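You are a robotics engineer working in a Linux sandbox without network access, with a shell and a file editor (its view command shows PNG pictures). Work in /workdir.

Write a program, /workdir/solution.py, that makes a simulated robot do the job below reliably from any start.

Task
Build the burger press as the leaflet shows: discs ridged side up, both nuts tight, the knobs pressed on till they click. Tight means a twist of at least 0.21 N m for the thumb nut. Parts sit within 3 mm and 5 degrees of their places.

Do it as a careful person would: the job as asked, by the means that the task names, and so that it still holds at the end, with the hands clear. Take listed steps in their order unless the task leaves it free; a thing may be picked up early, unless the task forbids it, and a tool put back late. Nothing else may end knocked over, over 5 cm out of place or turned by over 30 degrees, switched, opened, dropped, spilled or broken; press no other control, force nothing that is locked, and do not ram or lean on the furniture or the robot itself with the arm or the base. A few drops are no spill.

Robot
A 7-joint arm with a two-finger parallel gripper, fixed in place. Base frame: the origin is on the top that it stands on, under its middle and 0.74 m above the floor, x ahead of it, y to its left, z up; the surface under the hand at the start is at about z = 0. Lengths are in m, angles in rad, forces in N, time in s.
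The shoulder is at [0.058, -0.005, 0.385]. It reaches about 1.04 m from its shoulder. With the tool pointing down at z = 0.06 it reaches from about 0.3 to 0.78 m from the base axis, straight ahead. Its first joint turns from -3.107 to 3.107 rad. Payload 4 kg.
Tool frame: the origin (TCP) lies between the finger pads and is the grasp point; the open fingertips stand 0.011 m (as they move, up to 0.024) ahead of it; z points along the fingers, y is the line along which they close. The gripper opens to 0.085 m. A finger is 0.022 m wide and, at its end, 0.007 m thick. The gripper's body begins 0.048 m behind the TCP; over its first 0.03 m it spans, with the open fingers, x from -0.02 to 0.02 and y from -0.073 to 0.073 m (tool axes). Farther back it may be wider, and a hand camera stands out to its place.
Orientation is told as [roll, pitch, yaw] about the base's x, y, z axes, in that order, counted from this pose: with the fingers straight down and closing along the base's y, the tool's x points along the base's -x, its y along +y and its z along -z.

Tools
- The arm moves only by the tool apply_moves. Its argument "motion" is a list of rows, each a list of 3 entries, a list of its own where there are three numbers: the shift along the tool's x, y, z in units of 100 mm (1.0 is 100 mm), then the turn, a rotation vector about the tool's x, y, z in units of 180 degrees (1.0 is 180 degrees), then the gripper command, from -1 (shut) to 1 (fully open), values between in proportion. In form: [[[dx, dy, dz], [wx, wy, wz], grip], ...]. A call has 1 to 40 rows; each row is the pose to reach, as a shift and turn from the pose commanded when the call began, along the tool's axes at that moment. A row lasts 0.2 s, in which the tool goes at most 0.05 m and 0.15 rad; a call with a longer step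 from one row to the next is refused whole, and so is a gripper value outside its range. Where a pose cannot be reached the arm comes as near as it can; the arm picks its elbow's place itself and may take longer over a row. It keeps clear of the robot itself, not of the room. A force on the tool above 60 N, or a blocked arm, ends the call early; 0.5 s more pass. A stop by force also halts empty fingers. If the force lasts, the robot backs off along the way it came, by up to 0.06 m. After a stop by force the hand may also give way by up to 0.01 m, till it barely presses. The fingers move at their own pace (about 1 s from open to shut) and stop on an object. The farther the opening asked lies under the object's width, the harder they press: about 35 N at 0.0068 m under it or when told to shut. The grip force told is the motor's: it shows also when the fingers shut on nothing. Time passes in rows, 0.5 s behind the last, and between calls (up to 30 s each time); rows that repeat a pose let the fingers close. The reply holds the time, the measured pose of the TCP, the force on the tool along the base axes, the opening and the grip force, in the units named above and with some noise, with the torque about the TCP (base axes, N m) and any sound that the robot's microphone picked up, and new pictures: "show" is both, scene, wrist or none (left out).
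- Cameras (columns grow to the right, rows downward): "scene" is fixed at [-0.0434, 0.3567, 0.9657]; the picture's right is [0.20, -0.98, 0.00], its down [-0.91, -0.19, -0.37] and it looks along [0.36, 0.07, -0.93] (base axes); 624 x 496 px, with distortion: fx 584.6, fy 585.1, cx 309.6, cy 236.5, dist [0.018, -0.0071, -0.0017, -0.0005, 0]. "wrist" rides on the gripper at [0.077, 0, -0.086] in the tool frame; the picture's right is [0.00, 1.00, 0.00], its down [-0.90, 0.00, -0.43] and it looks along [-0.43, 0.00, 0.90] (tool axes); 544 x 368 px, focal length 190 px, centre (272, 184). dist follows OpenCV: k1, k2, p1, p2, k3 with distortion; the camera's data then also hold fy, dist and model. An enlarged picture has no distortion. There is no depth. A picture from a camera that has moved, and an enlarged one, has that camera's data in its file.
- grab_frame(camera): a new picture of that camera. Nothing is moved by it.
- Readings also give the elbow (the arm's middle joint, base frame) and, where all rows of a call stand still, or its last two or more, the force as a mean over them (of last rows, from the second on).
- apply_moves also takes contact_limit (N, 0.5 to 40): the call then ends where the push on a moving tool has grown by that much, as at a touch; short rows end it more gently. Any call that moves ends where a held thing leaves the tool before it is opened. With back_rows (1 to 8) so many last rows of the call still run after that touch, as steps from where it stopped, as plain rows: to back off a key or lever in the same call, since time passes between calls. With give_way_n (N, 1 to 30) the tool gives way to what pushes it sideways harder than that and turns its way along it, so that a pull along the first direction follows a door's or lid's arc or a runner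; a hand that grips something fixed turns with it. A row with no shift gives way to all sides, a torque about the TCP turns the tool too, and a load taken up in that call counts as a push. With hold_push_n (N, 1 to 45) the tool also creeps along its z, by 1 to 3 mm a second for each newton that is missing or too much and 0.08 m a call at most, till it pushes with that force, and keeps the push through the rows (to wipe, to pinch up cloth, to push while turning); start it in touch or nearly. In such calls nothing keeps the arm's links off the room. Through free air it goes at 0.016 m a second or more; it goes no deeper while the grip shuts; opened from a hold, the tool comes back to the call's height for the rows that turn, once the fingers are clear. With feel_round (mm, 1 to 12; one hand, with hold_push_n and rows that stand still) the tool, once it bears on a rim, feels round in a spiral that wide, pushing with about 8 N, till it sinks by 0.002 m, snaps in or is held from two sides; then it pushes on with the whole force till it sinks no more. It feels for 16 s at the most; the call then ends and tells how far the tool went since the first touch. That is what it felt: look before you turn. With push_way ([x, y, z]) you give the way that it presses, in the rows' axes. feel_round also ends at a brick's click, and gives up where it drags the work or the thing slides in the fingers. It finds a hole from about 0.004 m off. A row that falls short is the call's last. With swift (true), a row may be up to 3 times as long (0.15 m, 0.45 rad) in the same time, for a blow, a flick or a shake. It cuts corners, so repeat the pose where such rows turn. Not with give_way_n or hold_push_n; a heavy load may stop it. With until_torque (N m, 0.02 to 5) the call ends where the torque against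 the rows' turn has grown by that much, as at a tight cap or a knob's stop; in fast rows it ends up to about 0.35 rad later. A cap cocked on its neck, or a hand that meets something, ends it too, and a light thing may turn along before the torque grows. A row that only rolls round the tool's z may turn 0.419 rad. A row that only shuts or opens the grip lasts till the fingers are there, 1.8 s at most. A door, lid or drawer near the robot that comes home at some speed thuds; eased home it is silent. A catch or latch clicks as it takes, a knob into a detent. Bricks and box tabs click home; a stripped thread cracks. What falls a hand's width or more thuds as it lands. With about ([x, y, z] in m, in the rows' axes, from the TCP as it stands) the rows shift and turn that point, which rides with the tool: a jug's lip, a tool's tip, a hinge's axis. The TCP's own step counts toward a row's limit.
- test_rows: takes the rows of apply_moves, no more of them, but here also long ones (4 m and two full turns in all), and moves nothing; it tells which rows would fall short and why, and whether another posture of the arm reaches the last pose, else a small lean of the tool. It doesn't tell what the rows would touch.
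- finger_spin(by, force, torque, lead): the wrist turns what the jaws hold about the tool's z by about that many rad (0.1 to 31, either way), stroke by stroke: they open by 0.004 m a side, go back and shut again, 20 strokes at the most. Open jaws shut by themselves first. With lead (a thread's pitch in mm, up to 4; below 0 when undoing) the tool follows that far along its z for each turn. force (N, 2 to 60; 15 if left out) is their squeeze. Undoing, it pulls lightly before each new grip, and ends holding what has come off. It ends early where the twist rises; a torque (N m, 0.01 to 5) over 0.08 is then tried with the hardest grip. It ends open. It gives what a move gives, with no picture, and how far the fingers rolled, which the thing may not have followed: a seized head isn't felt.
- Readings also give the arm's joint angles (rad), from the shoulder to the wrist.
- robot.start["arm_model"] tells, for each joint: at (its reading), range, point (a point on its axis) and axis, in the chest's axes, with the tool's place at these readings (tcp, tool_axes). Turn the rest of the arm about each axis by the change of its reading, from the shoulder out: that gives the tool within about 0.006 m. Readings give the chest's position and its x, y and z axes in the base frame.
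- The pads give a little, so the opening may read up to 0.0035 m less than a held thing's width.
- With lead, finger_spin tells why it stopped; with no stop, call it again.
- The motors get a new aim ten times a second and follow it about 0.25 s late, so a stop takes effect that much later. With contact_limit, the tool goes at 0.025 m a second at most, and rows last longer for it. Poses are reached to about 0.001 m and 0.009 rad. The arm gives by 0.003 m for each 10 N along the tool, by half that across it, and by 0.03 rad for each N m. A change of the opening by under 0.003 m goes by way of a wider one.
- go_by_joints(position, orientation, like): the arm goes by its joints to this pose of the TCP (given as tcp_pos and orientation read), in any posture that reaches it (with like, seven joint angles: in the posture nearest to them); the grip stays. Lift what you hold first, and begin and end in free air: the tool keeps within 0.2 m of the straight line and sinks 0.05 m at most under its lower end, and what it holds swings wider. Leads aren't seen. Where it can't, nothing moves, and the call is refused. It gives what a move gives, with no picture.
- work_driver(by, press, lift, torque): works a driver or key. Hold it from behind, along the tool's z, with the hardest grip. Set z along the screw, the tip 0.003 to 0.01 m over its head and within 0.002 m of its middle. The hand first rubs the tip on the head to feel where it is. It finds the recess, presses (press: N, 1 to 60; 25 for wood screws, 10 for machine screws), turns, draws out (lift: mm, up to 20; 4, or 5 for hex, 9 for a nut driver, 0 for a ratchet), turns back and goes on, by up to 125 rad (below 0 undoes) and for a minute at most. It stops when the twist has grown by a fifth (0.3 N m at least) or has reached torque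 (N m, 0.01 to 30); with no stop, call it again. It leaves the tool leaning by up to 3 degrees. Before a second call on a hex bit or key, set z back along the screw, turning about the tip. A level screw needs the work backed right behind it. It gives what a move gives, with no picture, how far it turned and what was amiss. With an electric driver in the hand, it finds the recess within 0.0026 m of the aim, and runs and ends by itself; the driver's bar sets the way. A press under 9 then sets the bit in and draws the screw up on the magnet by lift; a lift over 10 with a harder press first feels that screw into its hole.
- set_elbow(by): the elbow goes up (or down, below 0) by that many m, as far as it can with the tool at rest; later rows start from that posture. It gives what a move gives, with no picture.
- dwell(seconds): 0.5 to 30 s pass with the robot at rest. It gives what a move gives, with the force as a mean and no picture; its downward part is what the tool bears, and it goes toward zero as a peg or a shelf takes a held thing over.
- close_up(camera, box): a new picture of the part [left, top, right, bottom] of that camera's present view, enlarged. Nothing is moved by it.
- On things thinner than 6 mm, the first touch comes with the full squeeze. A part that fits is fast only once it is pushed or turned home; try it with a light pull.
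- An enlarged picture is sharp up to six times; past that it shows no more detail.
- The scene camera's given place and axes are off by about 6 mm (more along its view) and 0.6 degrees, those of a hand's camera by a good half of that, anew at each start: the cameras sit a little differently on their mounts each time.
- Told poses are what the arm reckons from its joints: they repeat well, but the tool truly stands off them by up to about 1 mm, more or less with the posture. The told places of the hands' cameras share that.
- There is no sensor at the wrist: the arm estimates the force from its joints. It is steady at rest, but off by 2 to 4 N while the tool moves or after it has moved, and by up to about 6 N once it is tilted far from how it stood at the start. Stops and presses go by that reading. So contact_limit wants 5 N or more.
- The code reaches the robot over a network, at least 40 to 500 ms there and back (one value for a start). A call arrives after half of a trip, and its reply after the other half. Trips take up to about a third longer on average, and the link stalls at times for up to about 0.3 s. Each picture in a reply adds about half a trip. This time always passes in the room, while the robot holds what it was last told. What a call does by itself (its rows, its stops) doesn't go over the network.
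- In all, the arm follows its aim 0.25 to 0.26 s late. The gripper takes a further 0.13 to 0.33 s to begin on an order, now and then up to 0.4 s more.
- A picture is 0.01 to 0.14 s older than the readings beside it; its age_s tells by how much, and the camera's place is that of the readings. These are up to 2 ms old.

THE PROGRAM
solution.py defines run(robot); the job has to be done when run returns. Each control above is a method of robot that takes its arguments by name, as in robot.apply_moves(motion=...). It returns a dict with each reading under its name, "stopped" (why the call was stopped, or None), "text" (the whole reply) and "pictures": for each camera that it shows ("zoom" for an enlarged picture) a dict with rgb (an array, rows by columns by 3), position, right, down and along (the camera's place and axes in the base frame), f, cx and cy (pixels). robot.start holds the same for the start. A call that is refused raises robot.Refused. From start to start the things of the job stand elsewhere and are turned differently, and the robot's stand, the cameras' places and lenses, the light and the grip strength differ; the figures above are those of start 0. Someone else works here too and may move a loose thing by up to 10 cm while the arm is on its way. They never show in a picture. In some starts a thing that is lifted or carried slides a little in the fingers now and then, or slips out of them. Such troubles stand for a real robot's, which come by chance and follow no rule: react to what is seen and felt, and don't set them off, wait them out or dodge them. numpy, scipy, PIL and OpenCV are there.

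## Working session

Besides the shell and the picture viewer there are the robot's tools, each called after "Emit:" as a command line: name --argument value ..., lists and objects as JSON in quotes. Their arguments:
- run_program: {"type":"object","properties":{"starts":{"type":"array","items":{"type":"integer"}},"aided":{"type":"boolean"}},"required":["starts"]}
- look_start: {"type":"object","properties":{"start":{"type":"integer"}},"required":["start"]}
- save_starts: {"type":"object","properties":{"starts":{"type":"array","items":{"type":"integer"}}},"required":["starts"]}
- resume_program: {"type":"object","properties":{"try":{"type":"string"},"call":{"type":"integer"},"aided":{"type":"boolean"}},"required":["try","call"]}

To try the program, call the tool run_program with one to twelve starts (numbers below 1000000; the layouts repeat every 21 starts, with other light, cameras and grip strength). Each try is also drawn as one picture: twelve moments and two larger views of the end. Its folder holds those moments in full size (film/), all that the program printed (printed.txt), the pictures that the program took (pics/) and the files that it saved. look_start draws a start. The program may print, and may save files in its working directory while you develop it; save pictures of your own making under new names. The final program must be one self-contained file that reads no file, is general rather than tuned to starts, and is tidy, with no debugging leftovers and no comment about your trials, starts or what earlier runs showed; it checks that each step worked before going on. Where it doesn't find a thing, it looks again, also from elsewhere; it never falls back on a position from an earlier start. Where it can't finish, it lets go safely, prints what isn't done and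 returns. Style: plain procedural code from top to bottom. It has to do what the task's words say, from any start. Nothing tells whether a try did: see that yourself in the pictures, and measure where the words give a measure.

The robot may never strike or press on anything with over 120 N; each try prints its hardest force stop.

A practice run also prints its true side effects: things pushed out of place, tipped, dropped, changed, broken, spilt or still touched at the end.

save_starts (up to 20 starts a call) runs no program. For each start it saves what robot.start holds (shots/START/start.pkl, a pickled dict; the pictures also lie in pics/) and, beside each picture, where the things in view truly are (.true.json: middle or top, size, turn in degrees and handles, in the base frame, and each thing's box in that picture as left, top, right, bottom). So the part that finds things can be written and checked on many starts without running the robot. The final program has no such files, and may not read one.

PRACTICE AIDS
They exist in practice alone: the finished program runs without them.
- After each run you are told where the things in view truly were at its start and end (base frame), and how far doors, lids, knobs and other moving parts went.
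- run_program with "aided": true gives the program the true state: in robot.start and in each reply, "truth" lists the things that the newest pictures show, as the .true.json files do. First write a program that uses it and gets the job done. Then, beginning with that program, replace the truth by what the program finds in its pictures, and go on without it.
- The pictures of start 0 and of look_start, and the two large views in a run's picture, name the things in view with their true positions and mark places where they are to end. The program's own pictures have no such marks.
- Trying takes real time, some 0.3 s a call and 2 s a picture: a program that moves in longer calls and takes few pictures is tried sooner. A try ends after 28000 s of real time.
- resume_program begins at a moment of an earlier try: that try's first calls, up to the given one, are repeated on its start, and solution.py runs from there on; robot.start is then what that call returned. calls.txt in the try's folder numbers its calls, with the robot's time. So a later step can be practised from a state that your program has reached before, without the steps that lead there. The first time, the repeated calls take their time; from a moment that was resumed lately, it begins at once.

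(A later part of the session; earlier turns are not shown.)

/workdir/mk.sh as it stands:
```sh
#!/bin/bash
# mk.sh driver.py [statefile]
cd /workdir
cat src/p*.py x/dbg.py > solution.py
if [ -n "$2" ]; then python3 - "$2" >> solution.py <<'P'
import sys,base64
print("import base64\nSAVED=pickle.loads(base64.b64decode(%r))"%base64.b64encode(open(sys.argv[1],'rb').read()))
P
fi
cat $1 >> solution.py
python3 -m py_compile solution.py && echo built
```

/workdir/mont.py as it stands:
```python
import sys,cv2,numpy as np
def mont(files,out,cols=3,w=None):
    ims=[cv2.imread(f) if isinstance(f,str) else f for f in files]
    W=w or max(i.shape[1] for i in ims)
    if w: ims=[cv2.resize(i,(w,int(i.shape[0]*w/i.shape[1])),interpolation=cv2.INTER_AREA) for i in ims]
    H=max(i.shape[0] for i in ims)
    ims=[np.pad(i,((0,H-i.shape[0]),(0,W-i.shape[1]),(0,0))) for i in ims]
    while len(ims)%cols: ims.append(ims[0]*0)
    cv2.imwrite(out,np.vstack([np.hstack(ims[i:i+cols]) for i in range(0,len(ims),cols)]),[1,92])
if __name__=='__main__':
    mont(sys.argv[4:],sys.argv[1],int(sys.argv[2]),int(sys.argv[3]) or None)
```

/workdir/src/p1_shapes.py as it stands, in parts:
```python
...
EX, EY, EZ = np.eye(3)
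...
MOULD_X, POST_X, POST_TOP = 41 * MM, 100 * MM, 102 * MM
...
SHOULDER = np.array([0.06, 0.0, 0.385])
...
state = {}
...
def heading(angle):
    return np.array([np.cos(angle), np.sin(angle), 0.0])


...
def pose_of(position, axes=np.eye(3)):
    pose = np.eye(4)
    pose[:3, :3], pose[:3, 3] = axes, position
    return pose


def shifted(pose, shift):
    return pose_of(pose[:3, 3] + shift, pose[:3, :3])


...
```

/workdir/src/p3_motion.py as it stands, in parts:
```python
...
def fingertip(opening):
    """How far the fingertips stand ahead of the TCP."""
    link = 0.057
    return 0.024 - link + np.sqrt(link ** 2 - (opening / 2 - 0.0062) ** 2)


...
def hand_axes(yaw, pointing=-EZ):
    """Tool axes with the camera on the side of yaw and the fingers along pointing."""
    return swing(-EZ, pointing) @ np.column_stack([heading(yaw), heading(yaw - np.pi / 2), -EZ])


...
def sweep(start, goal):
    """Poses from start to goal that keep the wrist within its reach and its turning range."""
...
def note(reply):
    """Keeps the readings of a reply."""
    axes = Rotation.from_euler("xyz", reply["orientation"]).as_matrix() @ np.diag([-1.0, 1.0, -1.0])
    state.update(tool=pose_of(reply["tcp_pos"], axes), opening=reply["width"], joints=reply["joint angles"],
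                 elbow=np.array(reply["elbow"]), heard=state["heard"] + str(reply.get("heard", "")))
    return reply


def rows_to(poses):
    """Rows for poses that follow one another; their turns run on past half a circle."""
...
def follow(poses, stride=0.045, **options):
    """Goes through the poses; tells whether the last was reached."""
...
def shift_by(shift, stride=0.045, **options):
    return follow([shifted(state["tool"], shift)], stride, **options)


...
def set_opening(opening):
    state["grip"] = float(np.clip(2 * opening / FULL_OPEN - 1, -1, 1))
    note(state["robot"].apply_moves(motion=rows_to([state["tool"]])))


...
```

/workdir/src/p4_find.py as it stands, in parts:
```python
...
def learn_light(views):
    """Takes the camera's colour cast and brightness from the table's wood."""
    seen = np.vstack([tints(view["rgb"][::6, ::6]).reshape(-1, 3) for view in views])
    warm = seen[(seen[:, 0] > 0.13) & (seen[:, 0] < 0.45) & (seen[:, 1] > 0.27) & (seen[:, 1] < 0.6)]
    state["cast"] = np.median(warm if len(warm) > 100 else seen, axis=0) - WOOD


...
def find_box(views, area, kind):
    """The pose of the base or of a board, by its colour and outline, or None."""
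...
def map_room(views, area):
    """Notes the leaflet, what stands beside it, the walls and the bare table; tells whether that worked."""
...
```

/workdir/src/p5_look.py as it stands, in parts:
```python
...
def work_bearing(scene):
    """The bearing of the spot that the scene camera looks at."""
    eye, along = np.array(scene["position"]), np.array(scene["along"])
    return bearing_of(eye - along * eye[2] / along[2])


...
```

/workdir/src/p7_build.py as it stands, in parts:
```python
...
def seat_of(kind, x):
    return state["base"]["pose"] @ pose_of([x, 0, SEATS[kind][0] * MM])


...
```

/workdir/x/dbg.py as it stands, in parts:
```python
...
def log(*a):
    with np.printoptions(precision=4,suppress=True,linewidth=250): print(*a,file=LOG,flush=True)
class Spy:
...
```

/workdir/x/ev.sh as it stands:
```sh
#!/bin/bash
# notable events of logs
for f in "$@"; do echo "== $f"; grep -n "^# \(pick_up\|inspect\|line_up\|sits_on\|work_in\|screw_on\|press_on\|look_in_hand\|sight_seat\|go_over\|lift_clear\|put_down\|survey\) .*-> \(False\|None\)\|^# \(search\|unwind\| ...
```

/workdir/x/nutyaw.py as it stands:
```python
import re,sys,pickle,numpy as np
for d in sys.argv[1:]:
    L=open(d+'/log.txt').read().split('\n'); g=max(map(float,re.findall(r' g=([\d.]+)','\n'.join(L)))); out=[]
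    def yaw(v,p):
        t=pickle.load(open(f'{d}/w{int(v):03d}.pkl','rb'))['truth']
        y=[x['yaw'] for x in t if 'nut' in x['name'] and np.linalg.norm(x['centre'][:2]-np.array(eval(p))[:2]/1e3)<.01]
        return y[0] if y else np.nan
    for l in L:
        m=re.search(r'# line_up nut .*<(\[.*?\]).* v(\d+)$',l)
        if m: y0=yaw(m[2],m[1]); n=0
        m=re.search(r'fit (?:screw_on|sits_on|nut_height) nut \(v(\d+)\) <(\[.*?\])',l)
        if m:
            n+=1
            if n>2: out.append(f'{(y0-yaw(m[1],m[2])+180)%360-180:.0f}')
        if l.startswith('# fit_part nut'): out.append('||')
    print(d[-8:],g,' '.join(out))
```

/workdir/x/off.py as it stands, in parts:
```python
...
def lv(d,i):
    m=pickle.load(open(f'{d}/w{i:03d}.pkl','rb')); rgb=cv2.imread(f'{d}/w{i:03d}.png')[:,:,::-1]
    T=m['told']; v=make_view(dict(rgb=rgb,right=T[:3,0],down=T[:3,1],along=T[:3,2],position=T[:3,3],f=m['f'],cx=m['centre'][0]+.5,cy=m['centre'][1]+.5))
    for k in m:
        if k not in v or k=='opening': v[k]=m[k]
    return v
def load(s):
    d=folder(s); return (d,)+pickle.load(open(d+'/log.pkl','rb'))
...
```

```bash
cd /workdir && x/ev.sh runs/021_start{1,2,6,11,12,13,14,15,17,18,20}; for s in 2 6 11 12 13 14 15 17 18 20; do python3 x/nutyaw.py runs/021_start$s; done 2>&1 | cut -c1-220 | tail -40
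```

```text
== runs/021_start1
74:# pick_up disc<[304.8,-250.2,-0.4]> -> False  v21
79:# spot_again disc<[304.8,-250.2,-0.4]> v23 -> <[269.8,-170.3,1.6]>  v23
442:# put_down -> False  v108
444:# put_down -> False  v108
== runs/021_start2
== runs/021_start6
682:# pick_up knob<[818.9,237.1,29.0]> s0.67 -> False  v164
687:# spot_again knob<[818.9,237.1,29.0]> s0.67 v166 -> <[795.7,148.5,29.5]>  v166
749:# unwind -> None  v177
== runs/021_start11
== runs/021_start12
95:# pick_up disc<[173.8,122.4,8.5]> s0.57 -> False  v27
100:# spot_again disc<[173.8,122.4,8.5]> s0.57 v29 -> <[218.8,101.6,10.6]>  v29
509:[383] apply_ 7  t=429.9 p=[0.4357,-0.1263,0.1539] F=[0.6,2.0,3.4] w=0.0 g=27.7 stopped in row 7: the held thing left the tool; the commanded pose 
512:# go_over nut <[462.9,-114.4,80.0]> -> None  v120
513:# line_up nut -0.1 -> None  v120
520:# spot_again nut<[436.3,-128.2,0.0]> v122 -> <[513.8,-227.2,5.8]>  v122
744:# spot_again knob<[504.5,-469.2,16.9]> v175 -> <[493.3,-446.7,12.6]>  v175
== runs/021_start13
95:[96] apply_ 11  t=103.5 p=[0.4012,0.0413,0.1657] F=[-1.0,0.1,-1.5] w=0.0 g=24.7 stopped in row 11: the held thing left the tool; the commanded pose
98:# go_over disc <[418.1,57.8,20.0]> -> None  v25
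99:# line_up disc 0.041 -> None  v25
106:# spot_again disc<[401.6,41.3,0.0]> v27 -> <[463.5,162.4,-0.6]>  v27
561:# lift_clear -> False  v134
562:# pick_up nut<[150.1,-75.5,4.0]> s0.66 -> False  v134
567:# spot_again nut<[165.8,-72.1,0.0]> v136 -> <[168.9,-22.4,-4.0]>  v136
578:# pick_up nut<[168.1,-21.3,17.7]> -> False  v138
607:# make_room nut<[168.1,-21.3,17.7]> -> None  v143
626:# lift_clear -> False  v146
627:# pick_up nut<[168.2,-21.4,18.4]> -> False  v146
632:# spot_again nut<[181.9,-35.5,0.0]> v148 -> <[136.1,-27.7,-1.1]>  v148
682:[514] apply_ 24  t=748.8 p=[0.2977,-0.1132,0.1851] F=[0.5,0.0,-0.5] w=0.0 g=21.3 heard: thud stopped in row 16: the held thing left the tool; the 
685:# go_over nut <[457.6,101.6,80.0]> -> None  v158
686:# line_up nut 0.1 -> None  v158
693:# spot_again nut<[297.6,-113.8,0.0]> v160 -> <[207.5,-217.4,3.0]>  v160
769:# pick_up knob<[304.7,206.8,-0.2]> -> False  v180
774:# spot_again knob<[304.7,206.8,-0.2]> v182 -> None  v182
777:# spot_again knob<[304.7,206.8,-0.2]> v184 -> <[283.8,122.4,5.4]>  v184
781:# spot_again knob<[304.7,206.8,-0.2]> v187 -> <[275.1,121.0,-3.1]>  v187
== runs/021_start14
381:[292] apply_ 15  t=419.2 p=[0.4541,0.207,0.2023] F=[0.8,-1.8,-1.5] w=0.0 g=18.6 heard: thud stopped in row 11: the held thing left the tool; the c
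384:# go_over sleeve <[365.5,370.1,20.0]> -> None  v87
385:# line_up sleeve 0.1 -> None  v87
392:# spot_again sleeve<[455.2,204.2,0.0]> v89 -> <[526.6,91.0,-6.3]>  v89
500:[373] go_by_joints REFUSED it found no way there; nothing moved
501:[374] go_by_joints REFUSED it found no way there; nothing moved
502:[375] go_by_joints REFUSED it found no way there; nothing moved
503:[376] go_by_joints REFUSED it found no way there; nothing moved
504:[377] go_by_joints REFUSED it found no way there; nothing moved
505:[378] go_by_joints REFUSED it found no way there; nothing moved
506:[379] go_by_joints REFUSED it found no way there; nothing moved
507:[380] go_by_joints REFUSED it found no way there; nothing moved
508:[381] go_by_joints REFUSED it found no way there; nothing moved
509:# unwind -> None  v114
683:[520] apply_ 14  t=1414.5 p=[0.4076,0.1722,0.187] F=[1.0,1.3,-0.6] w=0.0 g=18.2 heard: thud stopped in row 14: the held thing left the tool; the c
686:# go_over knob <[364.8,229.1,120.0]> -> None  v155
687:# line_up knob -0.041 -> None  v155
694:# spot_again knob<[409.4,171.7,0.0]> v157 -> <[521.9,127.0,-2.7]>  v157
== runs/021_start15
577:# pick_up nut<[586.4,39.5,14.9]> -> False  v137
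582:# spot_again nut<[586.4,39.5,14.9]> v139 -> <[600.8,-32.8,0.9]>  v139
== runs/021_start17
56:# go_over disc <[409.4,129.9,20.0]> -> None  v17
57:# line_up disc -0.041 -> None  v17
368:# spot_again sleeve<[529.9,228.3,10.0]> s0.68 v88 -> <[529.4,228.1,8.6]>  v88
593:# unwind -> None  v141
== runs/021_start18
644:# search knob -> True  v145
== runs/021_start20
463:[356] apply_ 14  t=437.7 p=[0.6693,-0.3038,0.1835] F=[-0.6,0.2,1.4] w=0.0 g=30.1 stopped in row 7: the held thing left the tool; the commanded pos
466:# look_in_hand -> False ('None', [0.76, 0.77, 0.77, 0.77, 0.28, 0.27]) v111
471:# spot_again bridge<[676.6,-301.5,0.0]> v113 -> None  v113
474:# spot_again bridge<[676.6,-301.5,0.0]> v115 -> None  v115
477:# spot_again bridge<[676.6,-301.5,0.0]> v117 -> <[767.1,-257.3,7.0]>  v117
1_start2 30.6 || ||
1_start6 23.5 || ||
_start11 21.4 || ||
_start12 35.6 || || ||
_start13 30.6 || || ||
_start14 23.7 || ||
_start15 37.5 || ||
_start17 21.5 || ||
_start18 37.7 || ||
_start20 38.6 || ||
```

```bash
cd /workdir && export OMP_NUM_THREADS=1 OPENBLAS_NUM_THREADS=1 && ls runs/021_start16; tail -3 runs/021_start16/calls.txt; cat > x/t16.py <<'E'
exec(open('x/off.py').read())
import resource, faulthandler; faulthandler.enable(); faulthandler.dump_traceback_later(60,exit=True)
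d='runs/021_start16'
W=[lv(d,i) for i in range(4)]
st=pickle.load(open('shots/16/start.pkl','rb'))
ahead=work_bearing(st['pictures']['scene']); area=(SHOULDER + 0.3 * heading(ahead), 0.9)
state.update(things=[], boards=[], room=[], camera_fix=np.eye(4))
t=time.time(); learn_light(W); print(state['cast'],time.time()-t)
print(map_room(W,area),time.time()-t, resource.getrusage(0).ru_maxrss/1e3)
print(state['room'][0],state['front'])
print(find_box(W,area,'base'),time.time()-t, resource.getrusage(0).ru_maxrss/1e3)
E
python3 x/t16.py; cat x/nutyaw.py
```

```text
calls.txt
film
film.png
log.txt
pics
printed.txt
solution.py
w000.pkl
w000.png
w001.pkl
w001.png
w002.pkl
w002.png
w003.pkl
w003.png
32 30.0 s close_up
33 30.5 s close_up
34 31.0 s close_up
[0.048 0.097 4.691] 0.0032422542572021484
True 1.3317766189575195 493.576
(array([[-0.705,  0.372, -0.604,  0.684],
       [-0.709, -0.371,  0.6  , -0.21 ],
       [-0.001,  0.851,  0.525,  0.087],
       [ 0.   ,  0.   ,  0.   ,  1.   ]]), array([0.21 , 0.162, 0.101])) [[-0.705  0.709  0.     0.161]
 [-0.709 -0.705  0.     0.311]
 [ 0.     0.     1.     0.   ]
 [ 0.     0.     0.     1.   ]]
[[ 0.801 -0.599  0.     0.396]
 [ 0.599  0.801  0.     0.038]
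 [ 0.     0.     1.     0.   ]
 [ 0.     0.     0.     1.   ]] 2.051744222640991 493.576
import re,sys,pickle,numpy as np
for d in sys.argv[1:]:
    L=open(d+'/log.txt').read().split('\n'); g=max(map(float,re.findall(r' g=([\d.]+)','\n'.join(L)))); out=[]
    def yaw(v,p):
        t=pickle.load(open(f'{d}/w{int(v):03d}.pkl','rb'))['truth']
        y=[x['yaw'] for x in t if 'nut' in x['name'] and np.linalg.norm(x['centre'][:2]-np.array(eval(p))[:2]/1e3)<.01]
        return y[0] if y else np.nan
    for l in L:
        m=re.search(r'# line_up nut .*<(\[.*?\]).* v(\d+)$',l)
        if m: y0=yaw(m[2],m[1]); n=0
        m=re.search(r'fit (?:screw_on|sits_on|nut_height) nut \(v(\d+)\) <(\[.*?\])',l)
        if m:
            n+=1
            if n>2: out.append(f'{(y0-yaw(m[1],m[2])+180)%360-180:.0f}')
        if l.startswith('# fit_part nut'): out.append('||')
    print(d[-8:],g,' '.join(out))
```

```bash
free -m; cat /sys/fs/cgroup/memory.max /sys/fs/cgroup/memory.events /sys/fs/cgroup/memory.peak 2>&1 | head -12; cat /sys/fs/cgroup/memory/memory.limit_in_bytes /sys/fs/cgroup/memory/memory.oom_control /sys/fs/cgroup/memory/memory.max_usage_in_bytes 2>&1 | head
```

```text
               total        used        free      shared  buff/cache   available
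Mem:            3984         343        3378          13         499        3641
Swap:              0           0           0
cat: /sys/fs/cgroup/memory.max: No such file or directory
cat: /sys/fs/cgroup/memory.events: No such file or directory
cat: /sys/fs/cgroup/memory.peak: No such file or directory
9223372036854771712
oom_kill_disable 0
under_oom 0
oom_kill 0
4007460864
```

```bash
cd /workdir && sed -i 's/screw_on|sits_on|nut_height/spin_nut/' x/nutyaw.py && python3 x/nutyaw.py runs/021_start{2,6,11,12,13,14,15,17,18,20}; grep -n "finger" runs/021_start17/log.txt | sed -E 's/ o=[^ ]*//; s/ q=[^ ]*//; s/ p=[^ ]*//' | cut -c1-260
```

```text
1_start2 30.6 22 22 23 24 24 || 23 23 23 24 24 ||
1_start6 23.5 20 21 22 22 22 22 || 20 21 22 23 23 23 24 ||
_start11 21.4 -38 19 21 22 23 23 24 24 || -23 121 0 19 22 22 23 23 ||
_start12 35.6 || 25 25 26 || 23 24 25 ||
_start13 30.6 22 23 24 || || 21 23 19 20 ||
_start14 23.7 22 22 23 24 24 24 25 26 26 || 22 22 23 23 24 25 25 ||
_start15 37.5 24 24 25 25 || 24 25 25 26 26 ||
_start17 21.5 19 21 23 24 23 24 24 25 26 || 19 22 23 24 25 26 26 26 26 ||
_start18 37.7 -24 23 24 || 24 24 24 ||
_start20 38.6 22 24 25 26 26 || 23 24 25 25 ||
548:[411] finger 0 {'by': 15.0, 'force': 15, 'torque': 0.35, 'lead': 1.25} t=607.2 F=[-1.6,0.4,-0.1] T=[-0.07,-0.27,0.36] w=0.0425 g=0.1 fingers rolled: 14.835 strokes: 6
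551:[414] finger 0 {'by': 15.0, 'force': 15, 'torque': 0.35, 'lead': 1.25} t=669.1 F=[-1.0,0.1,-0.1] T=[-0.05,-0.23,0.25] w=0.0425 g=0.0 fingers rolled: 12.566 strokes: 5
554:[417] finger 0 {'by': 15.0, 'force': 15, 'torque': 0.35, 'lead': 1.25} t=740.2 F=[-1.7,0.7,-0.2] T=[-0.24,-0.1,0.08] w=0.0432 g=0.0 fingers rolled: 10.734 strokes: 6 stopped: the twist at the wrist rose to the torque asked for
557:[420] finger 0 {'by': 5.721836448991422, 'force': 60, 'torque': 0.35, 'lead': 1.25} t=780.9 F=[-1.6,-0.3,-0.6] T=[0.1,-0.38,0.19] w=0.0444 g=0.2 fingers rolled: 5.725 strokes: 4
560:[423] finger 0 {'by': 7.485686927413575, 'force': 60, 'torque': 0.35, 'lead': 1.25} t=836.4 F=[-2.2,1.2,0.0] T=[-0.25,-0.32,-0.05] w=0.0444 g=0.1 fingers rolled: 7.487 strokes: 6
563:[426] finger 0 {'by': 5.7863404535855, 'force': 60, 'torque': 0.35, 'lead': 1.25} t=875.0 F=[-0.5,0.7,-0.4] T=[0.08,-0.19,0.1] w=0.0444 g=0.0 fingers rolled: 5.794 strokes: 5
566:[429] finger 0 {'by': 6.00406756434724, 'force': 60, 'torque': 0.26, 'lead': 1.25} t=900.6 F=[-1.8,0.3,-1.4] T=[-0.03,-0.12,0.16] w=0.0437 g=0.1 fingers rolled: 0.157 strokes: 2 stopped: the twist at the wrist rose to the torque asked for
569:[432] finger 0 {'by': 2.5132741228718345, 'force': 60, 'torque': 0.26, 'lead': 1.25} t=924.1 F=[-0.3,1.0,-0.7] T=[-0.24,-0.13,0.12] w=0.0427 g=0.0 fingers rolled: 2.513 strokes: 4
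572:[435] finger 0 {'by': 5.731424899863219, 'force': 60, 'torque': 0.26, 'lead': 1.25} t=963.3 F=[-0.9,1.9,0.0] T=[-0.29,-0.03,0.16] w=0.0437 g=0.0 fingers rolled: 1.1 strokes: 4 stopped: the twist at the wrist rose to the torque asked for
575:[438] finger 0 {'by': 5.8219248126256895, 'force': 60, 'torque': 0.26, 'lead': 1.25} t=1008.4 F=[-1.5,0.5,0.5] T=[0.07,-0.22,0.27] w=0.0427 g=0.1 fingers rolled: 3.473 strokes: 6 stopped: the twist at the wrist rose to the torque asked for
578:[441] finger 0 {'by': 5.555546349644883, 'force': 60, 'torque': 0.26, 'lead': 1.25} t=1037.0 F=[-0.7,1.2,-0.4] T=[-0.37,0.01,-0.12] w=0.0427 g=0.0 fingers rolled: 1.449 strokes: 4 stopped: the twist at the wrist rose to the torque asked for
653:[494] finger 0 {'by': 15.0, 'force': 15, 'torque': 0.35, 'lead': 1.25} t=1181.5 F=[-0.2,0.8,-0.4] T=[-0.09,-0.04,0.13] w=0.0425 g=0.0 fingers rolled: 14.992 strokes: 6
656:[497] finger 0 {'by': 15.0, 'force': 15, 'torque': 0.35, 'lead': 1.25} t=1246.3 F=[-0.6,1.0,-0.2] T=[-0.01,-0.22,0.14] w=0.0425 g=0.1 fingers rolled: 14.835 strokes: 6
659:[500] finger 0 {'by': 14.952786271488877, 'force': 15, 'torque': 0.35, 'lead': 1.25} t=1303.4 F=[-1.8,0.1,0.0] T=[-0.04,-0.24,0.19] w=0.0432 g=0.0 fingers rolled: 8.727 strokes: 5 stopped: the twist at the wrist rose to the torque asked for
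662:[503] finger 0 {'by': 7.521830315820706, 'force': 60, 'torque': 0.35, 'lead': 1.25} t=1366.8 F=[0.2,-0.9,-0.3] T=[0.08,0.0,-0.01] w=0.0439 g=0.0 fingers rolled: 7.522 strokes: 5
665:[506] finger 0 {'by': 4.85436212871609, 'force': 60, 'torque': 0.35, 'lead': 1.25} t=1394.9 F=[-1.7,0.8,0.0] T=[-0.23,-0.29,0.1] w=0.0437 g=0.0 fingers rolled: 4.852 strokes: 3
668:[509] finger 0 {'by': 6.5010609789382245, 'force': 60, 'torque': 0.35, 'lead': 1.25} t=1433.6 F=[-2.0,-1.0,-0.3] T=[0.07,-0.31,0.12] w=0.0432 g=0.0 fingers rolled: 6.493 strokes: 3
671:[512] finger 0 {'by': 6.186303491436108, 'force': 60, 'torque': 0.26, 'lead': 1.25} t=1486.9 F=[-1.7,0.8,0.6] T=[-0.15,-0.13,0.14] w=0.0439 g=0.1 fingers rolled: 2.74 strokes: 6 stopped: the twist at the wrist rose to the torque asked for
674:[515] finger 0 {'by': 5.139293651198189, 'force': 60, 'torque': 0.26, 'lead': 1.25} t=1526.2 F=[-2.4,0.4,1.2] T=[-0.11,-0.35,-0.09] w=0.0432 g=0.0 fingers rolled: 5.131 strokes: 5
677:[518] finger 0 {'by': 5.228822038010213, 'force': 60, 'torque': 0.26, 'lead': 1.25} t=1553.3 F=[-1.5,-0.2,-0.4] T=[0.13,-0.27,0.07] w=0.0437 g=0.1 fingers rolled: 0.297 strokes: 2 stopped: the twist at the wrist rose to the torque asked for
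680:[521] finger 0 {'by': 4.810566893064648, 'force': 60, 'torque': 0.26, 'lead': 1.25} t=1587.5 F=[-2.2,0.6,-0.1] T=[0.01,-0.37,0.09] w=0.0425 g=0.1 fingers rolled: 3.648 strokes: 4 stopped: the twist at the wrist rose to the torque asked for
683:[524] finger 0 {'by': 4.457110184512723, 'force': 60, 'torque': 0.26, 'lead': 1.25} t=1615.7 F=[-1.2,1.6,-0.8] T=[-0.28,-0.24,-0.05] w=0.0427 g=0.1 fingers rolled: 1.117 strokes: 4 stopped: the twist at the wrist rose to the torque asked for
```

```bash
cd /workdir && cat x/e9.py; ls runs | tail -32 | head -22 | tr '\n' ' '; python3 - <<'E'
import pickle
t=pickle.load(open('runs/021_start13/w176.pkl','rb'))['truth']
for x in t:
    if 'nut' in x['name'] or 'base' in x['name']: print(x)
E
grep -v "^\[\|fit " runs/020_start11/log.txt | cut -c1-200 | head -50
```

```text
def run(robot):
    global NUT_TORQUE
    robot=Spy(robot)
    state.update(SAVED,robot=robot,heard='',ahead=0.1)
    note(robot.start)
    seat=seat_of('nut',-POST_X)
    def yaw(): return [t['yaw'] for t in robot.grab_frame(camera='wrist')['truth'] if 'nut' in t['name'] and t['centre'][2]>.05]
    NUT_TORQUE=.25
    work_in(seat,np.pi)
    screw_on(seat)
    home=pose_of(seat[:3,3]+EZ*(.005+fingertip(.029)),hand_axes(-.14))
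    def back(): follow(sweep(state['tool'],home)[1:])
    def roll(a,step,**k):
        n=int(abs(a)/step); return note(robot.apply_moves(motion=[[[0,0,0],[0,0,a*(i+1)/n/np.pi],state['grip']] for i in range(n)],**k))
    def ang(): return round(float(turn_vector(np.linalg.inv(home)@state['tool'])[2]),2)
    log('R tight',yaw()); back()
    for T in (.03,.06,.1,.15):
        r=roll(.6,.04,until_torque=T); log('R air',T,bool(r['stopped']),ang()); back()
    set_opening(0); roll(-.7,.1); set_opening(.04); log('R loosened',yaw()); back()
    for T in (.05,.1,.15,.2,.25,.3,.35,.4,.5):
        set_opening(0); T0=r and robot.dwell(seconds=.5)['wrist_torque'][2]; r=roll(.9,.03,until_torque=T); log('R nut',T,bool(r['stopped']),ang(),yaw(),T0,r['wrist_torque'][2]); set_opening(.04); back()
    shift_by(EZ*.009); set_opening(0); log('R F0',robot.dwell(seconds=.5)['mean force'])
    for i in range(7):
        r=note(robot.apply_moves(motion=[[[0,0,.02],[0,0,0],-1]])); log('R push',r['tcp_pos'][2],r['contact_force'])
        if r['tcp_pos'][2]<.106: break
    set_opening(.04); shift_by(EZ*.05)
012_start20 013_start18 014_start0 014_start11 014_start4 015_start11 016_start11 017_start11 018_start11 019_start1 019_start10 019_start12 019_start2 019_start3 019_start5 019_start6 019_start7 019_start8 019_start9 020_start11 021_start1 021_start11 {'name': 'press base', 'centre': [0.391, 0.027, 0.051], 'size': [0.24, 0.1, 0.102], 'yaw': -132.0, 'tilt': 0, 'foot_top_z': [0.0, 0.102]}
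{'name': 'thumb nut', 'centre': [0.458, 0.102, 0.089], 'size': [0.029, 0.029, 0.018], 'yaw': 98.0, 'tilt': 0, 'foot_top_z': [0.08, 0.098]}
{'name': 'thumb nut', 'centre': [0.324, -0.047, 0.089], 'size': [0.029, 0.029, 0.018], 'yaw': -75.0, 'tilt': 0, 'foot_top_z': [0.08, 0.098]}
# work_in <[310.3,-34.8,80.0] z[0.0,0.0,1.0]> 3.142 -> True  cpu 0.0 v-1
# screw_on <[310.3,-34.8,80.0] z[0.0,0.0,1.0]> -> True  cpu 0.4 v3
R tight [72.0]
R air 0.03 True 0.3
R air 0.06 True 0.37
R air 0.1 False 0.6
R air 0.15 False 0.6
R loosened [73.0]
R nut 0.05 True 0.0 [73.0] 0.02 -0.04
R nut 0.1 True 0.0 [73.0] 0.34 0.2
R nut 0.15 True 0.01 [73.0] 0.27 0.04
R nut 0.2 False 0.9 [72.0] 0.17 0.17
R nut 0.25 True 0.48 [71.0] 0.08 0.02
R nut 0.3 False 0.89 [71.0] -0.05 0.1
R nut 0.35 True 0.02 [70.0] 0.08 0.11
R nut 0.4 False 0.89 [70.0] 0.16 0.09
R nut 0.5 False 0.9 [69.0] 0.01 0.01
R F0 [-1.09, -0.27, 1.49]
R push 0.1172 [-1.8, -0.2, 7.4]
R push 0.1172 [-2.0, -0.1, 12.6]
R push 0.116 [-2.1, -0.6, 13.7]
R push 0.1137 [-1.1, -0.8, 13.4]
R push 0.1123 [-1.3, 0.1, 13.9]
R push 0.1097 [-0.6, -0.1, 14.1]
R push 0.1096 [-0.5, 1.4, 19.4]
```

```bash
cd /workdir
ls runs/021_start11/state_*; cat > x/e10.py <<'E'
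def run(robot):
    robot=Spy(robot)
    state.update(SAVED,robot=robot,heard='')
    note(robot.start); state['grip']=0.0
    seat=seat_of('nut',-POST_X); seat[:2,3]=[.3102,-.0349]
    def yaw(): return [t['yaw'] for t in robot.grab_frame(camera='wrist')['truth'] if 'nut' in t['name'] and t['centre'][2]>.05 or 'base' in t['name']]
    def roll(a,step,**k):
        n=int(abs(a)/step); return note(robot.apply_moves(motion=[[[0,0,0],[0,0,a*(i+1)/n/np.pi],state['grip']] for i in range(n)],**k))
    log('R first',yaw())
    shift_by(EZ*.025)
    for w,push in ((.02,15),(.02,25),(.02,35),(.02,45),(.024,45),(.012,45)):
        home=pose_of(seat[:3,3]+EZ*(.018+.002+fingertip(w)),hand_axes(-.14))
        set_opening(w); follow(sweep(state['tool'],shifted(home,EZ*.005))[1:]); follow([home])
        r=note(robot.apply_moves(motion=rows_to([state['tool']]*5),hold_push_n=push)); log('R press',r['tcp_pos'],r['contact_force'],r['width'])
        r=roll(.6,.1,hold_push_n=push); log('R roll',w,push,r['tcp_pos'],r['contact_force'],r['wrist_torque'],r['width'],r['stopped'],yaw())
        shift_by(EZ*.025)
E
./mk.sh x/e10.py $(ls runs/021_start11/state_3[0-3]*.pkl | tail -1)
```

```text
runs/021_start11/state_110.pkl
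runs/021_start11/state_137.pkl
runs/021_start11/state_168.pkl
runs/021_start11/state_197.pkl
runs/021_start11/state_228.pkl
runs/021_start11/state_257.pkl
runs/021_start11/state_282.pkl
runs/021_start11/state_314.pkl
runs/021_start11/state_371.pkl
runs/021_start11/state_431.pkl
runs/021_start11/state_462.pkl
runs/021_start11/state_53.pkl
runs/021_start11/state_83.pkl
built
```

Emit:
resume_program --try "runs/021_start11" --call 349 --aided true

```text
start 11: the program ran to its end; ended at 609 s after 44 calls; force stops 0; side effects: none; picture: runs/022_start11/film.png
truly, at the start (base frame, m): press base middle [0.381, 0.035, 0.051], turned -136.0 degrees; ridged disc middle [0.586, 0.286, 0.014], turned -135.0 degrees; mould ring middle [0.649, 0.222, 0.026], turned -135.0 degrees; press punch middle [0.751, 0.188, 0.058], turned 138.0 degrees; spacer sleeve middle [0.159, -0.314, 0.032], turned 43.0 degrees; ridged disc middle [0.416, 0.236, 0.006], turned -120.0 degrees; mould ring middle [0.527, 0.169, 0.026], turned -154.0 degrees; press punch middle [0.594, 0.1, 0.058], turned -169.0 degrees; spacer sleeve middle [0.299, -0.1, 0.032], turned 70.0 degrees; press bridge middle [0.474, -0.03, 0.006], turned -124.0 degrees; thumb nut middle [0.129, -0.279, 0.017], turned 151.0 degrees; punch knob middle [0.156, -0.1, 0.023], turned -84.0 degrees; thumb nut middle [0.236, -0.258, 0.017], turned 169.0 degrees; punch knob middle [0.377, -0.307, 0.015], turned -70.0 degrees; press leaflet middle [0.627, -0.173, 0.133], turned -134.0 degrees; press parts board middle [0.223, -0.195, 0.009], turned -135.0 degrees
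truly, at the end (base frame, m): press base middle [0.381, 0.035, 0.051], turned -136.0 degrees; mould ring middle [0.352, 0.006, 0.038], turned -110.0 degrees; press punch middle [0.351, 0.006, 0.082], turned 169.0 degrees; spacer sleeve middle [0.453, 0.105, 0.044], turned 153.0 degrees; mould ring middle [0.411, 0.065, 0.038], turned -132.0 degrees; press punch middle [0.41, 0.065, 0.082], turned -141.0 degrees; spacer sleeve middle [0.31, -0.035, 0.044], turned 14.0 degrees; press bridge middle [0.381, 0.035, 0.074], turned -136.0 degrees; thumb nut middle [0.129, -0.279, 0.017], turned 151.0 degrees; punch knob middle [0.156, -0.1, 0.023], turned -84.0 degrees; thumb nut middle [0.31, -0.035, 0.089], turned -101.0 degrees; punch knob middle [0.377, -0.307, 0.015], turned -70.0 degrees; press parts board middle [0.223, -0.195, 0.009], turned -135.0 degrees; press leaflet middle [0.627, -0.173, 0.133], turned -134.0 degrees; mould board middle [0.617, 0.189, 0.004], turned -135.0 degrees
```

```bash
cd /workdir; grep "^R" runs/022_start11/log.txt | cut -c1-200; grep "hold_push" runs/022_start11/log.txt | sed -E "s/ q=[^ ]*//" | cut -c1-300 | sed -n 7,8p
```

```text
R first [-136.0, -100.0]
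R press [0.3096, -0.0347, 0.122] [-2.1, -0.1, 15.0] 0.0205
R roll 0.02 15 [0.3131, -0.0366, 0.122] [1.6, -4.0, 14.2] [-0.07, 0.13, 0.17] 0.0208 None [-136.0, -100.0]
R press [0.3112, -0.0352, 0.1219] [-1.9, 1.6, 26.0] 0.0208
R roll 0.02 25 [0.3122, -0.0366, 0.122] [-2.7, -3.2, 26.2] [0.05, -0.13, 0.21] 0.0215 None [-136.0, -100.0]
R press [0.3095, -0.0345, 0.1219] [-4.1, 2.4, 35.9] 0.0215
R roll 0.02 35 [0.311, -0.0354, 0.1219] [-0.2, 1.0, 0.9] [0.05, -0.11, -0.06] 0.0201 stopped in row 4: the held thing left the tool; the commanded pose is now the measured one [-136.0, -101.0]
R press [0.3101, -0.0354, 0.1217] [-5.6, -1.9, 44.4] 0.0221
R roll 0.02 45 [0.3138, -0.0389, 0.1217] [-1.6, -8.1, 46.9] [-0.31, 0.34, 0.37] 0.0215 None [-136.0, -101.0]
R press [0.3107, -0.0347, 0.1211] [-4.2, -1.9, 45.4] 0.0267
R roll 0.024 45 [0.3138, -0.039, 0.122] [-1.3, -1.4, 4.9] [0.19, -0.13, 0.09] 0.0231 stopped in row 5: the held thing left the tool; the commanded pose is now the measured one [-136.0, -101.0]
R press [0.3102, -0.0345, 0.1222] [-5.3, 0.2, 44.4] 0.0125
R roll 0.012 45 [0.3127, -0.0368, 0.1221] [-2.2, -7.5, 46.9] [0.17, 0.43, 0.31] 0.0139 None [-136.0, -101.0]
[27] apply_ 5 {'hold_push_n': 45} t=588.2 p=[0.3101,-0.0354,0.1217] o=[-0.002,0.01,3.004] F=[-5.6,-1.9,44.4] T=[0.55,-0.06,0.02] w=0.0221 g=4.7
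[28] apply_ 5 {'hold_push_n': 45} t=590.3 p=[0.3138,-0.0389,0.1217] o=[0.01,0.012,2.403] F=[-1.6,-8.1,46.9] T=[-0.31,0.34,0.37] w=0.0215 g=4.3
```

```bash
cd /workdir && cat > x/e10.py <<'E'
def run(robot):
    robot=Spy(robot)
    state.update(SAVED,robot=robot,heard='')
    note(robot.start); state['grip']=0.0
    seat=seat_of('nut',-POST_X); seat[:2,3]=[.3102,-.0349]
    def yaw(): return [t['yaw'] for t in robot.grab_frame(camera='wrist')['truth'] if 'nut' in t['name'] and t['centre'][2]>.05 or 'base' in t['name']]
    def roll(a,step,**k):
        n=int(round(abs(a)/step)); return note(robot.apply_moves(motion=[[[0,0,0],[0,0,a*(i+1)/n/np.pi],state['grip']] for i in range(n)],**k))
    def series(tag,a,step,n=10,**k):
        T=np.array([[roll(s*a,step,**k)['wrist_torque'][2] for s in (1,-1)] for _ in range(n)])
        log('R',tag,'plus',T[:,0].mean().round(3),'minus',T[:,1].mean().round(3),'sd',T.std(0).round(3),yaw())
    home=pose_of(seat[:3,3]+EZ*(.005+fingertip(.029)),hand_axes(-.14))
    follow(sweep(state['tool'],home)[1:])
    log('R rest',[robot.dwell(seconds=.5)['wrist_torque'][2] for _ in range(6)])
    series('air',.15,.075,16)
    set_opening(0); series('grip',.15,.075,16)
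    log('R decay',roll(.15,.075)['wrist_torque'][2],[robot.dwell(seconds=.5)['wrist_torque'][2] for _ in range(12)])
    log('R decay',roll(-.15,.075)['wrist_torque'][2],[robot.dwell(seconds=.5)['wrist_torque'][2] for _ in range(12)])
    for i in range(5):
        set_opening(0); a=roll(.15,.075)['wrist_torque'][2]
        r=note(robot.apply_moves(motion=[[[0,0,0],[0,0,0],0]])); state['grip']=0.
        log('R release',a,r['wrist_torque'][2],robot.dwell(seconds=.5)['wrist_torque'][2]); follow([home])
    log('R',yaw())
    shift_by(EZ*.025)
E
./mk.sh x/e10.py runs/021_start11/state_314.pkl
```

```text
built
```

Emit:
resume_program --try "runs/021_start11" --call 349 --aided true

```text
start 11: the program ran to its end; ended at 693 s after 127 calls; force stops 0; side effects: none; picture: runs/023_start11/film.png
truly, at the start (base frame, m): press base middle [0.381, 0.035, 0.051], turned -136.0 degrees; ridged disc middle [0.586, 0.286, 0.014], turned -135.0 degrees; mould ring middle [0.649, 0.222, 0.026], turned -135.0 degrees; press punch middle [0.751, 0.188, 0.058], turned 138.0 degrees; spacer sleeve middle [0.159, -0.314, 0.032], turned 43.0 degrees; ridged disc middle [0.416, 0.236, 0.006], turned -120.0 degrees; mould ring middle [0.527, 0.169, 0.026], turned -154.0 degrees; press punch middle [0.594, 0.1, 0.058], turned -169.0 degrees; spacer sleeve middle [0.299, -0.1, 0.032], turned 70.0 degrees; press bridge middle [0.474, -0.03, 0.006], turned -124.0 degrees; thumb nut middle [0.129, -0.279, 0.017], turned 151.0 degrees; punch knob middle [0.156, -0.1, 0.023], turned -84.0 degrees; thumb nut middle [0.236, -0.258, 0.017], turned 169.0 degrees; punch knob middle [0.377, -0.307, 0.015], turned -70.0 degrees; press leaflet middle [0.627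, -0.173, 0.133], turned -134.0 degrees; press parts board middle [0.223, -0.195, 0.009], turned -135.0 degrees
truly, at the end (base frame, m): press base middle [0.381, 0.035, 0.051], turned -136.0 degrees; mould ring middle [0.352, 0.006, 0.038], turned -110.0 degrees; press punch middle [0.351, 0.006, 0.082], turned 169.0 degrees; spacer sleeve middle [0.453, 0.105, 0.044], turned 153.0 degrees; mould ring middle [0.411, 0.065, 0.038], turned -132.0 degrees; press punch middle [0.41, 0.065, 0.082], turned -141.0 degrees; spacer sleeve middle [0.31, -0.035, 0.044], turned 14.0 degrees; press bridge middle [0.381, 0.035, 0.074], turned -136.0 degrees; thumb nut middle [0.129, -0.279, 0.017], turned 151.0 degrees; punch knob middle [0.156, -0.1, 0.023], turned -84.0 degrees; thumb nut middle [0.31, -0.035, 0.089], turned -92.0 degrees; punch knob middle [0.377, -0.307, 0.015], turned -70.0 degrees; press parts board middle [0.223, -0.195, 0.009], turned -135.0 degrees; press leaflet middle [0.627, -0.173, 0.133], turned -134.0 degrees; mould board middle [0.617, 0.189, 0.004], turned -135.0 degrees
```

```bash
cd /workdir; grep "^R" runs/023_start11/log.txt | cut -c1-200
```

```text
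R rest [0.08, 0.06, 0.06, 0.05, 0.05, 0.07]
R air plus -0.018 minus -0.01 sd [0.044 0.056] [-136.0, -100.0]
R grip plus 0.105 minus -0.111 sd [0.1   0.115] [-136.0, -83.0]
R decay 0.29 [0.29, 0.09, 0.07, 0.13, 0.15, 0.01, 0.07, 0.25, 0.13, 0.04, -0.02, 0.07]
R decay -0.01 [0.0, 0.16, 0.06, -0.03, 0.01, 0.03, -0.08, -0.03, 0.12, 0.01, -0.03, 0.15]
R release 0.13 -0.01 -0.01
R release 0.26 0.13 0.15
R release 0.4 0.09 0.12
R release -0.12 -0.13 -0.13
R release 0.23 0.04 0.05
R [-136.0, -92.0]
```

```bash
cd /workdir && cat > x/e10.py <<'E'
def run(robot):
    robot=Spy(robot)
    state.update(SAVED,robot=robot,heard='')
    note(robot.start); state['grip']=0.0
    seat=seat_of('nut',-POST_X); seat[:2,3]=[.3102,-.0349]
    def yaw(): return [t['yaw'] for t in robot.grab_frame(camera='wrist')['truth'] if 'nut' in t['name'] and t['centre'][2]>.05][0]
    def roll(a,step,**k):
        n=int(round(abs(a)/step)); return note(robot.apply_moves(motion=[[[0,0,0],[0,0,a*(i+1)/n/np.pi],state['grip']] for i in range(n)],**k))
    home=pose_of(seat[:3,3]+EZ*(.005+fingertip(.029)),hand_axes(-.14))
    follow(sweep(state['tool'],home)[1:])
    set_opening(0); A=[]
    for c in range(8):
        roll(-.6,.1); y0=yaw(); T=[]; Y=[]; W=[]
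        for k in range(12):
            r=roll(.05,.05); T.append(r['wrist_torque'][2]); W.append(r['width'])
            if k==11 or c==1 and k>3: Y.append(yaw())
        A.append(T); log('R',y0,T,Y,min(W),max(W))
    log('R mean',np.mean(A,0))
    set_opening(.04); log('R',yaw()); shift_by(EZ*.025)
E
./mk.sh x/e10.py runs/021_start11/state_314.pkl
```

```text
built
```

Emit:
resume_program --try "runs/021_start11" --call 349 --aided true

```text
start 11: the program ran to its end; ended at 661 s after 132 calls; force stops 0; side effects: none; picture: runs/024_start11/film.png
truly, at the start (base frame, m): press base middle [0.381, 0.035, 0.051], turned -136.0 degrees; ridged disc middle [0.586, 0.286, 0.014], turned -135.0 degrees; mould ring middle [0.649, 0.222, 0.026], turned -135.0 degrees; press punch middle [0.751, 0.188, 0.058], turned 138.0 degrees; spacer sleeve middle [0.159, -0.314, 0.032], turned 43.0 degrees; ridged disc middle [0.416, 0.236, 0.006], turned -120.0 degrees; mould ring middle [0.527, 0.169, 0.026], turned -154.0 degrees; press punch middle [0.594, 0.1, 0.058], turned -169.0 degrees; spacer sleeve middle [0.299, -0.1, 0.032], turned 70.0 degrees; press bridge middle [0.474, -0.03, 0.006], turned -124.0 degrees; thumb nut middle [0.129, -0.279, 0.017], turned 151.0 degrees; punch knob middle [0.156, -0.1, 0.023], turned -84.0 degrees; thumb nut middle [0.236, -0.258, 0.017], turned 169.0 degrees; punch knob middle [0.377, -0.307, 0.015], turned -70.0 degrees; press leaflet middle [0.627, -0.173, 0.133], turned -134.0 degrees; press parts board middle [0.223, -0.195, 0.009], turned -135.0 degrees
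truly, at the end (base frame, m): press base middle [0.381, 0.035, 0.051], turned -136.0 degrees; mould ring middle [0.352, 0.006, 0.038], turned -110.0 degrees; press punch middle [0.351, 0.006, 0.082], turned 169.0 degrees; spacer sleeve middle [0.453, 0.105, 0.044], turned 153.0 degrees; mould ring middle [0.411, 0.065, 0.038], turned -132.0 degrees; press punch middle [0.41, 0.064, 0.082], turned -141.0 degrees; spacer sleeve middle [0.31, -0.035, 0.044], turned 14.0 degrees; press bridge middle [0.381, 0.035, 0.074], turned -136.0 degrees; thumb nut middle [0.129, -0.279, 0.017], turned 151.0 degrees; punch knob middle [0.156, -0.1, 0.023], turned -84.0 degrees; thumb nut middle [0.31, -0.035, 0.089], turned -106.0 degrees; punch knob middle [0.377, -0.307, 0.015], turned -70.0 degrees; press parts board middle [0.223, -0.195, 0.009], turned -135.0 degrees; press leaflet middle [0.627, -0.173, 0.133], turned -134.0 degrees; mould board middle [0.617, 0.189, 0.004], turned -135.0 degrees
```

```bash
cd /workdir; grep "^R" runs/024_start11/log.txt | cut -c1-220
```

```text
R -80.0 [0.06, 0.12, 0.01, 0.18, 0.22, 0.27, 0.28, 0.21, 0.25, 0.15, 0.13, 0.07] [-102.0] 0.0281 0.0287
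R -102.0 [0.36, 0.25, 0.26, 0.2, 0.18, 0.08, -0.03, 0.13, 0.24, 0.19, 0.2, 0.3] [-102.0, -102.0, -102.0, -102.0, -102.0, -102.0, -102.0, -102.0] 0.0281 0.0287
R -102.0 [0.19, 0.25, 0.17, 0.1, 0.1, 0.09, -0.04, -0.01, 0.23, 0.14, 0.12, 0.18] [-103.0] 0.0281 0.0287
R -103.0 [0.23, 0.3, 0.26, 0.35, 0.31, 0.15, 0.07, 0.09, 0.36, 0.34, 0.26, 0.19] [-104.0] 0.0281 0.0287
R -103.0 [0.38, 0.36, 0.43, 0.5, 0.56, 0.39, 0.34, 0.27, 0.39, 0.41, 0.26, 0.19] [-104.0] 0.0281 0.0287
R -104.0 [0.32, 0.23, 0.21, 0.21, 0.18, 0.1, 0.13, -0.06, 0.12, 0.18, 0.23, 0.29] [-105.0] 0.0281 0.0287
R -104.0 [0.21, 0.28, 0.21, 0.13, 0.16, 0.15, 0.08, -0.04, -0.03, 0.16, 0.24, 0.2] [-105.0] 0.0281 0.0287
R -105.0 [0.25, 0.28, 0.22, 0.22, 0.26, 0.17, 0.01, -0.07, -0.07, 0.29, 0.4, 0.35] [-106.0] 0.0281 0.0287
R mean [0.25   0.2587 0.2213 0.2362 0.2462 0.175  0.105  0.065  0.1863 0.2325 0.23   0.2213]
R -106.0
```

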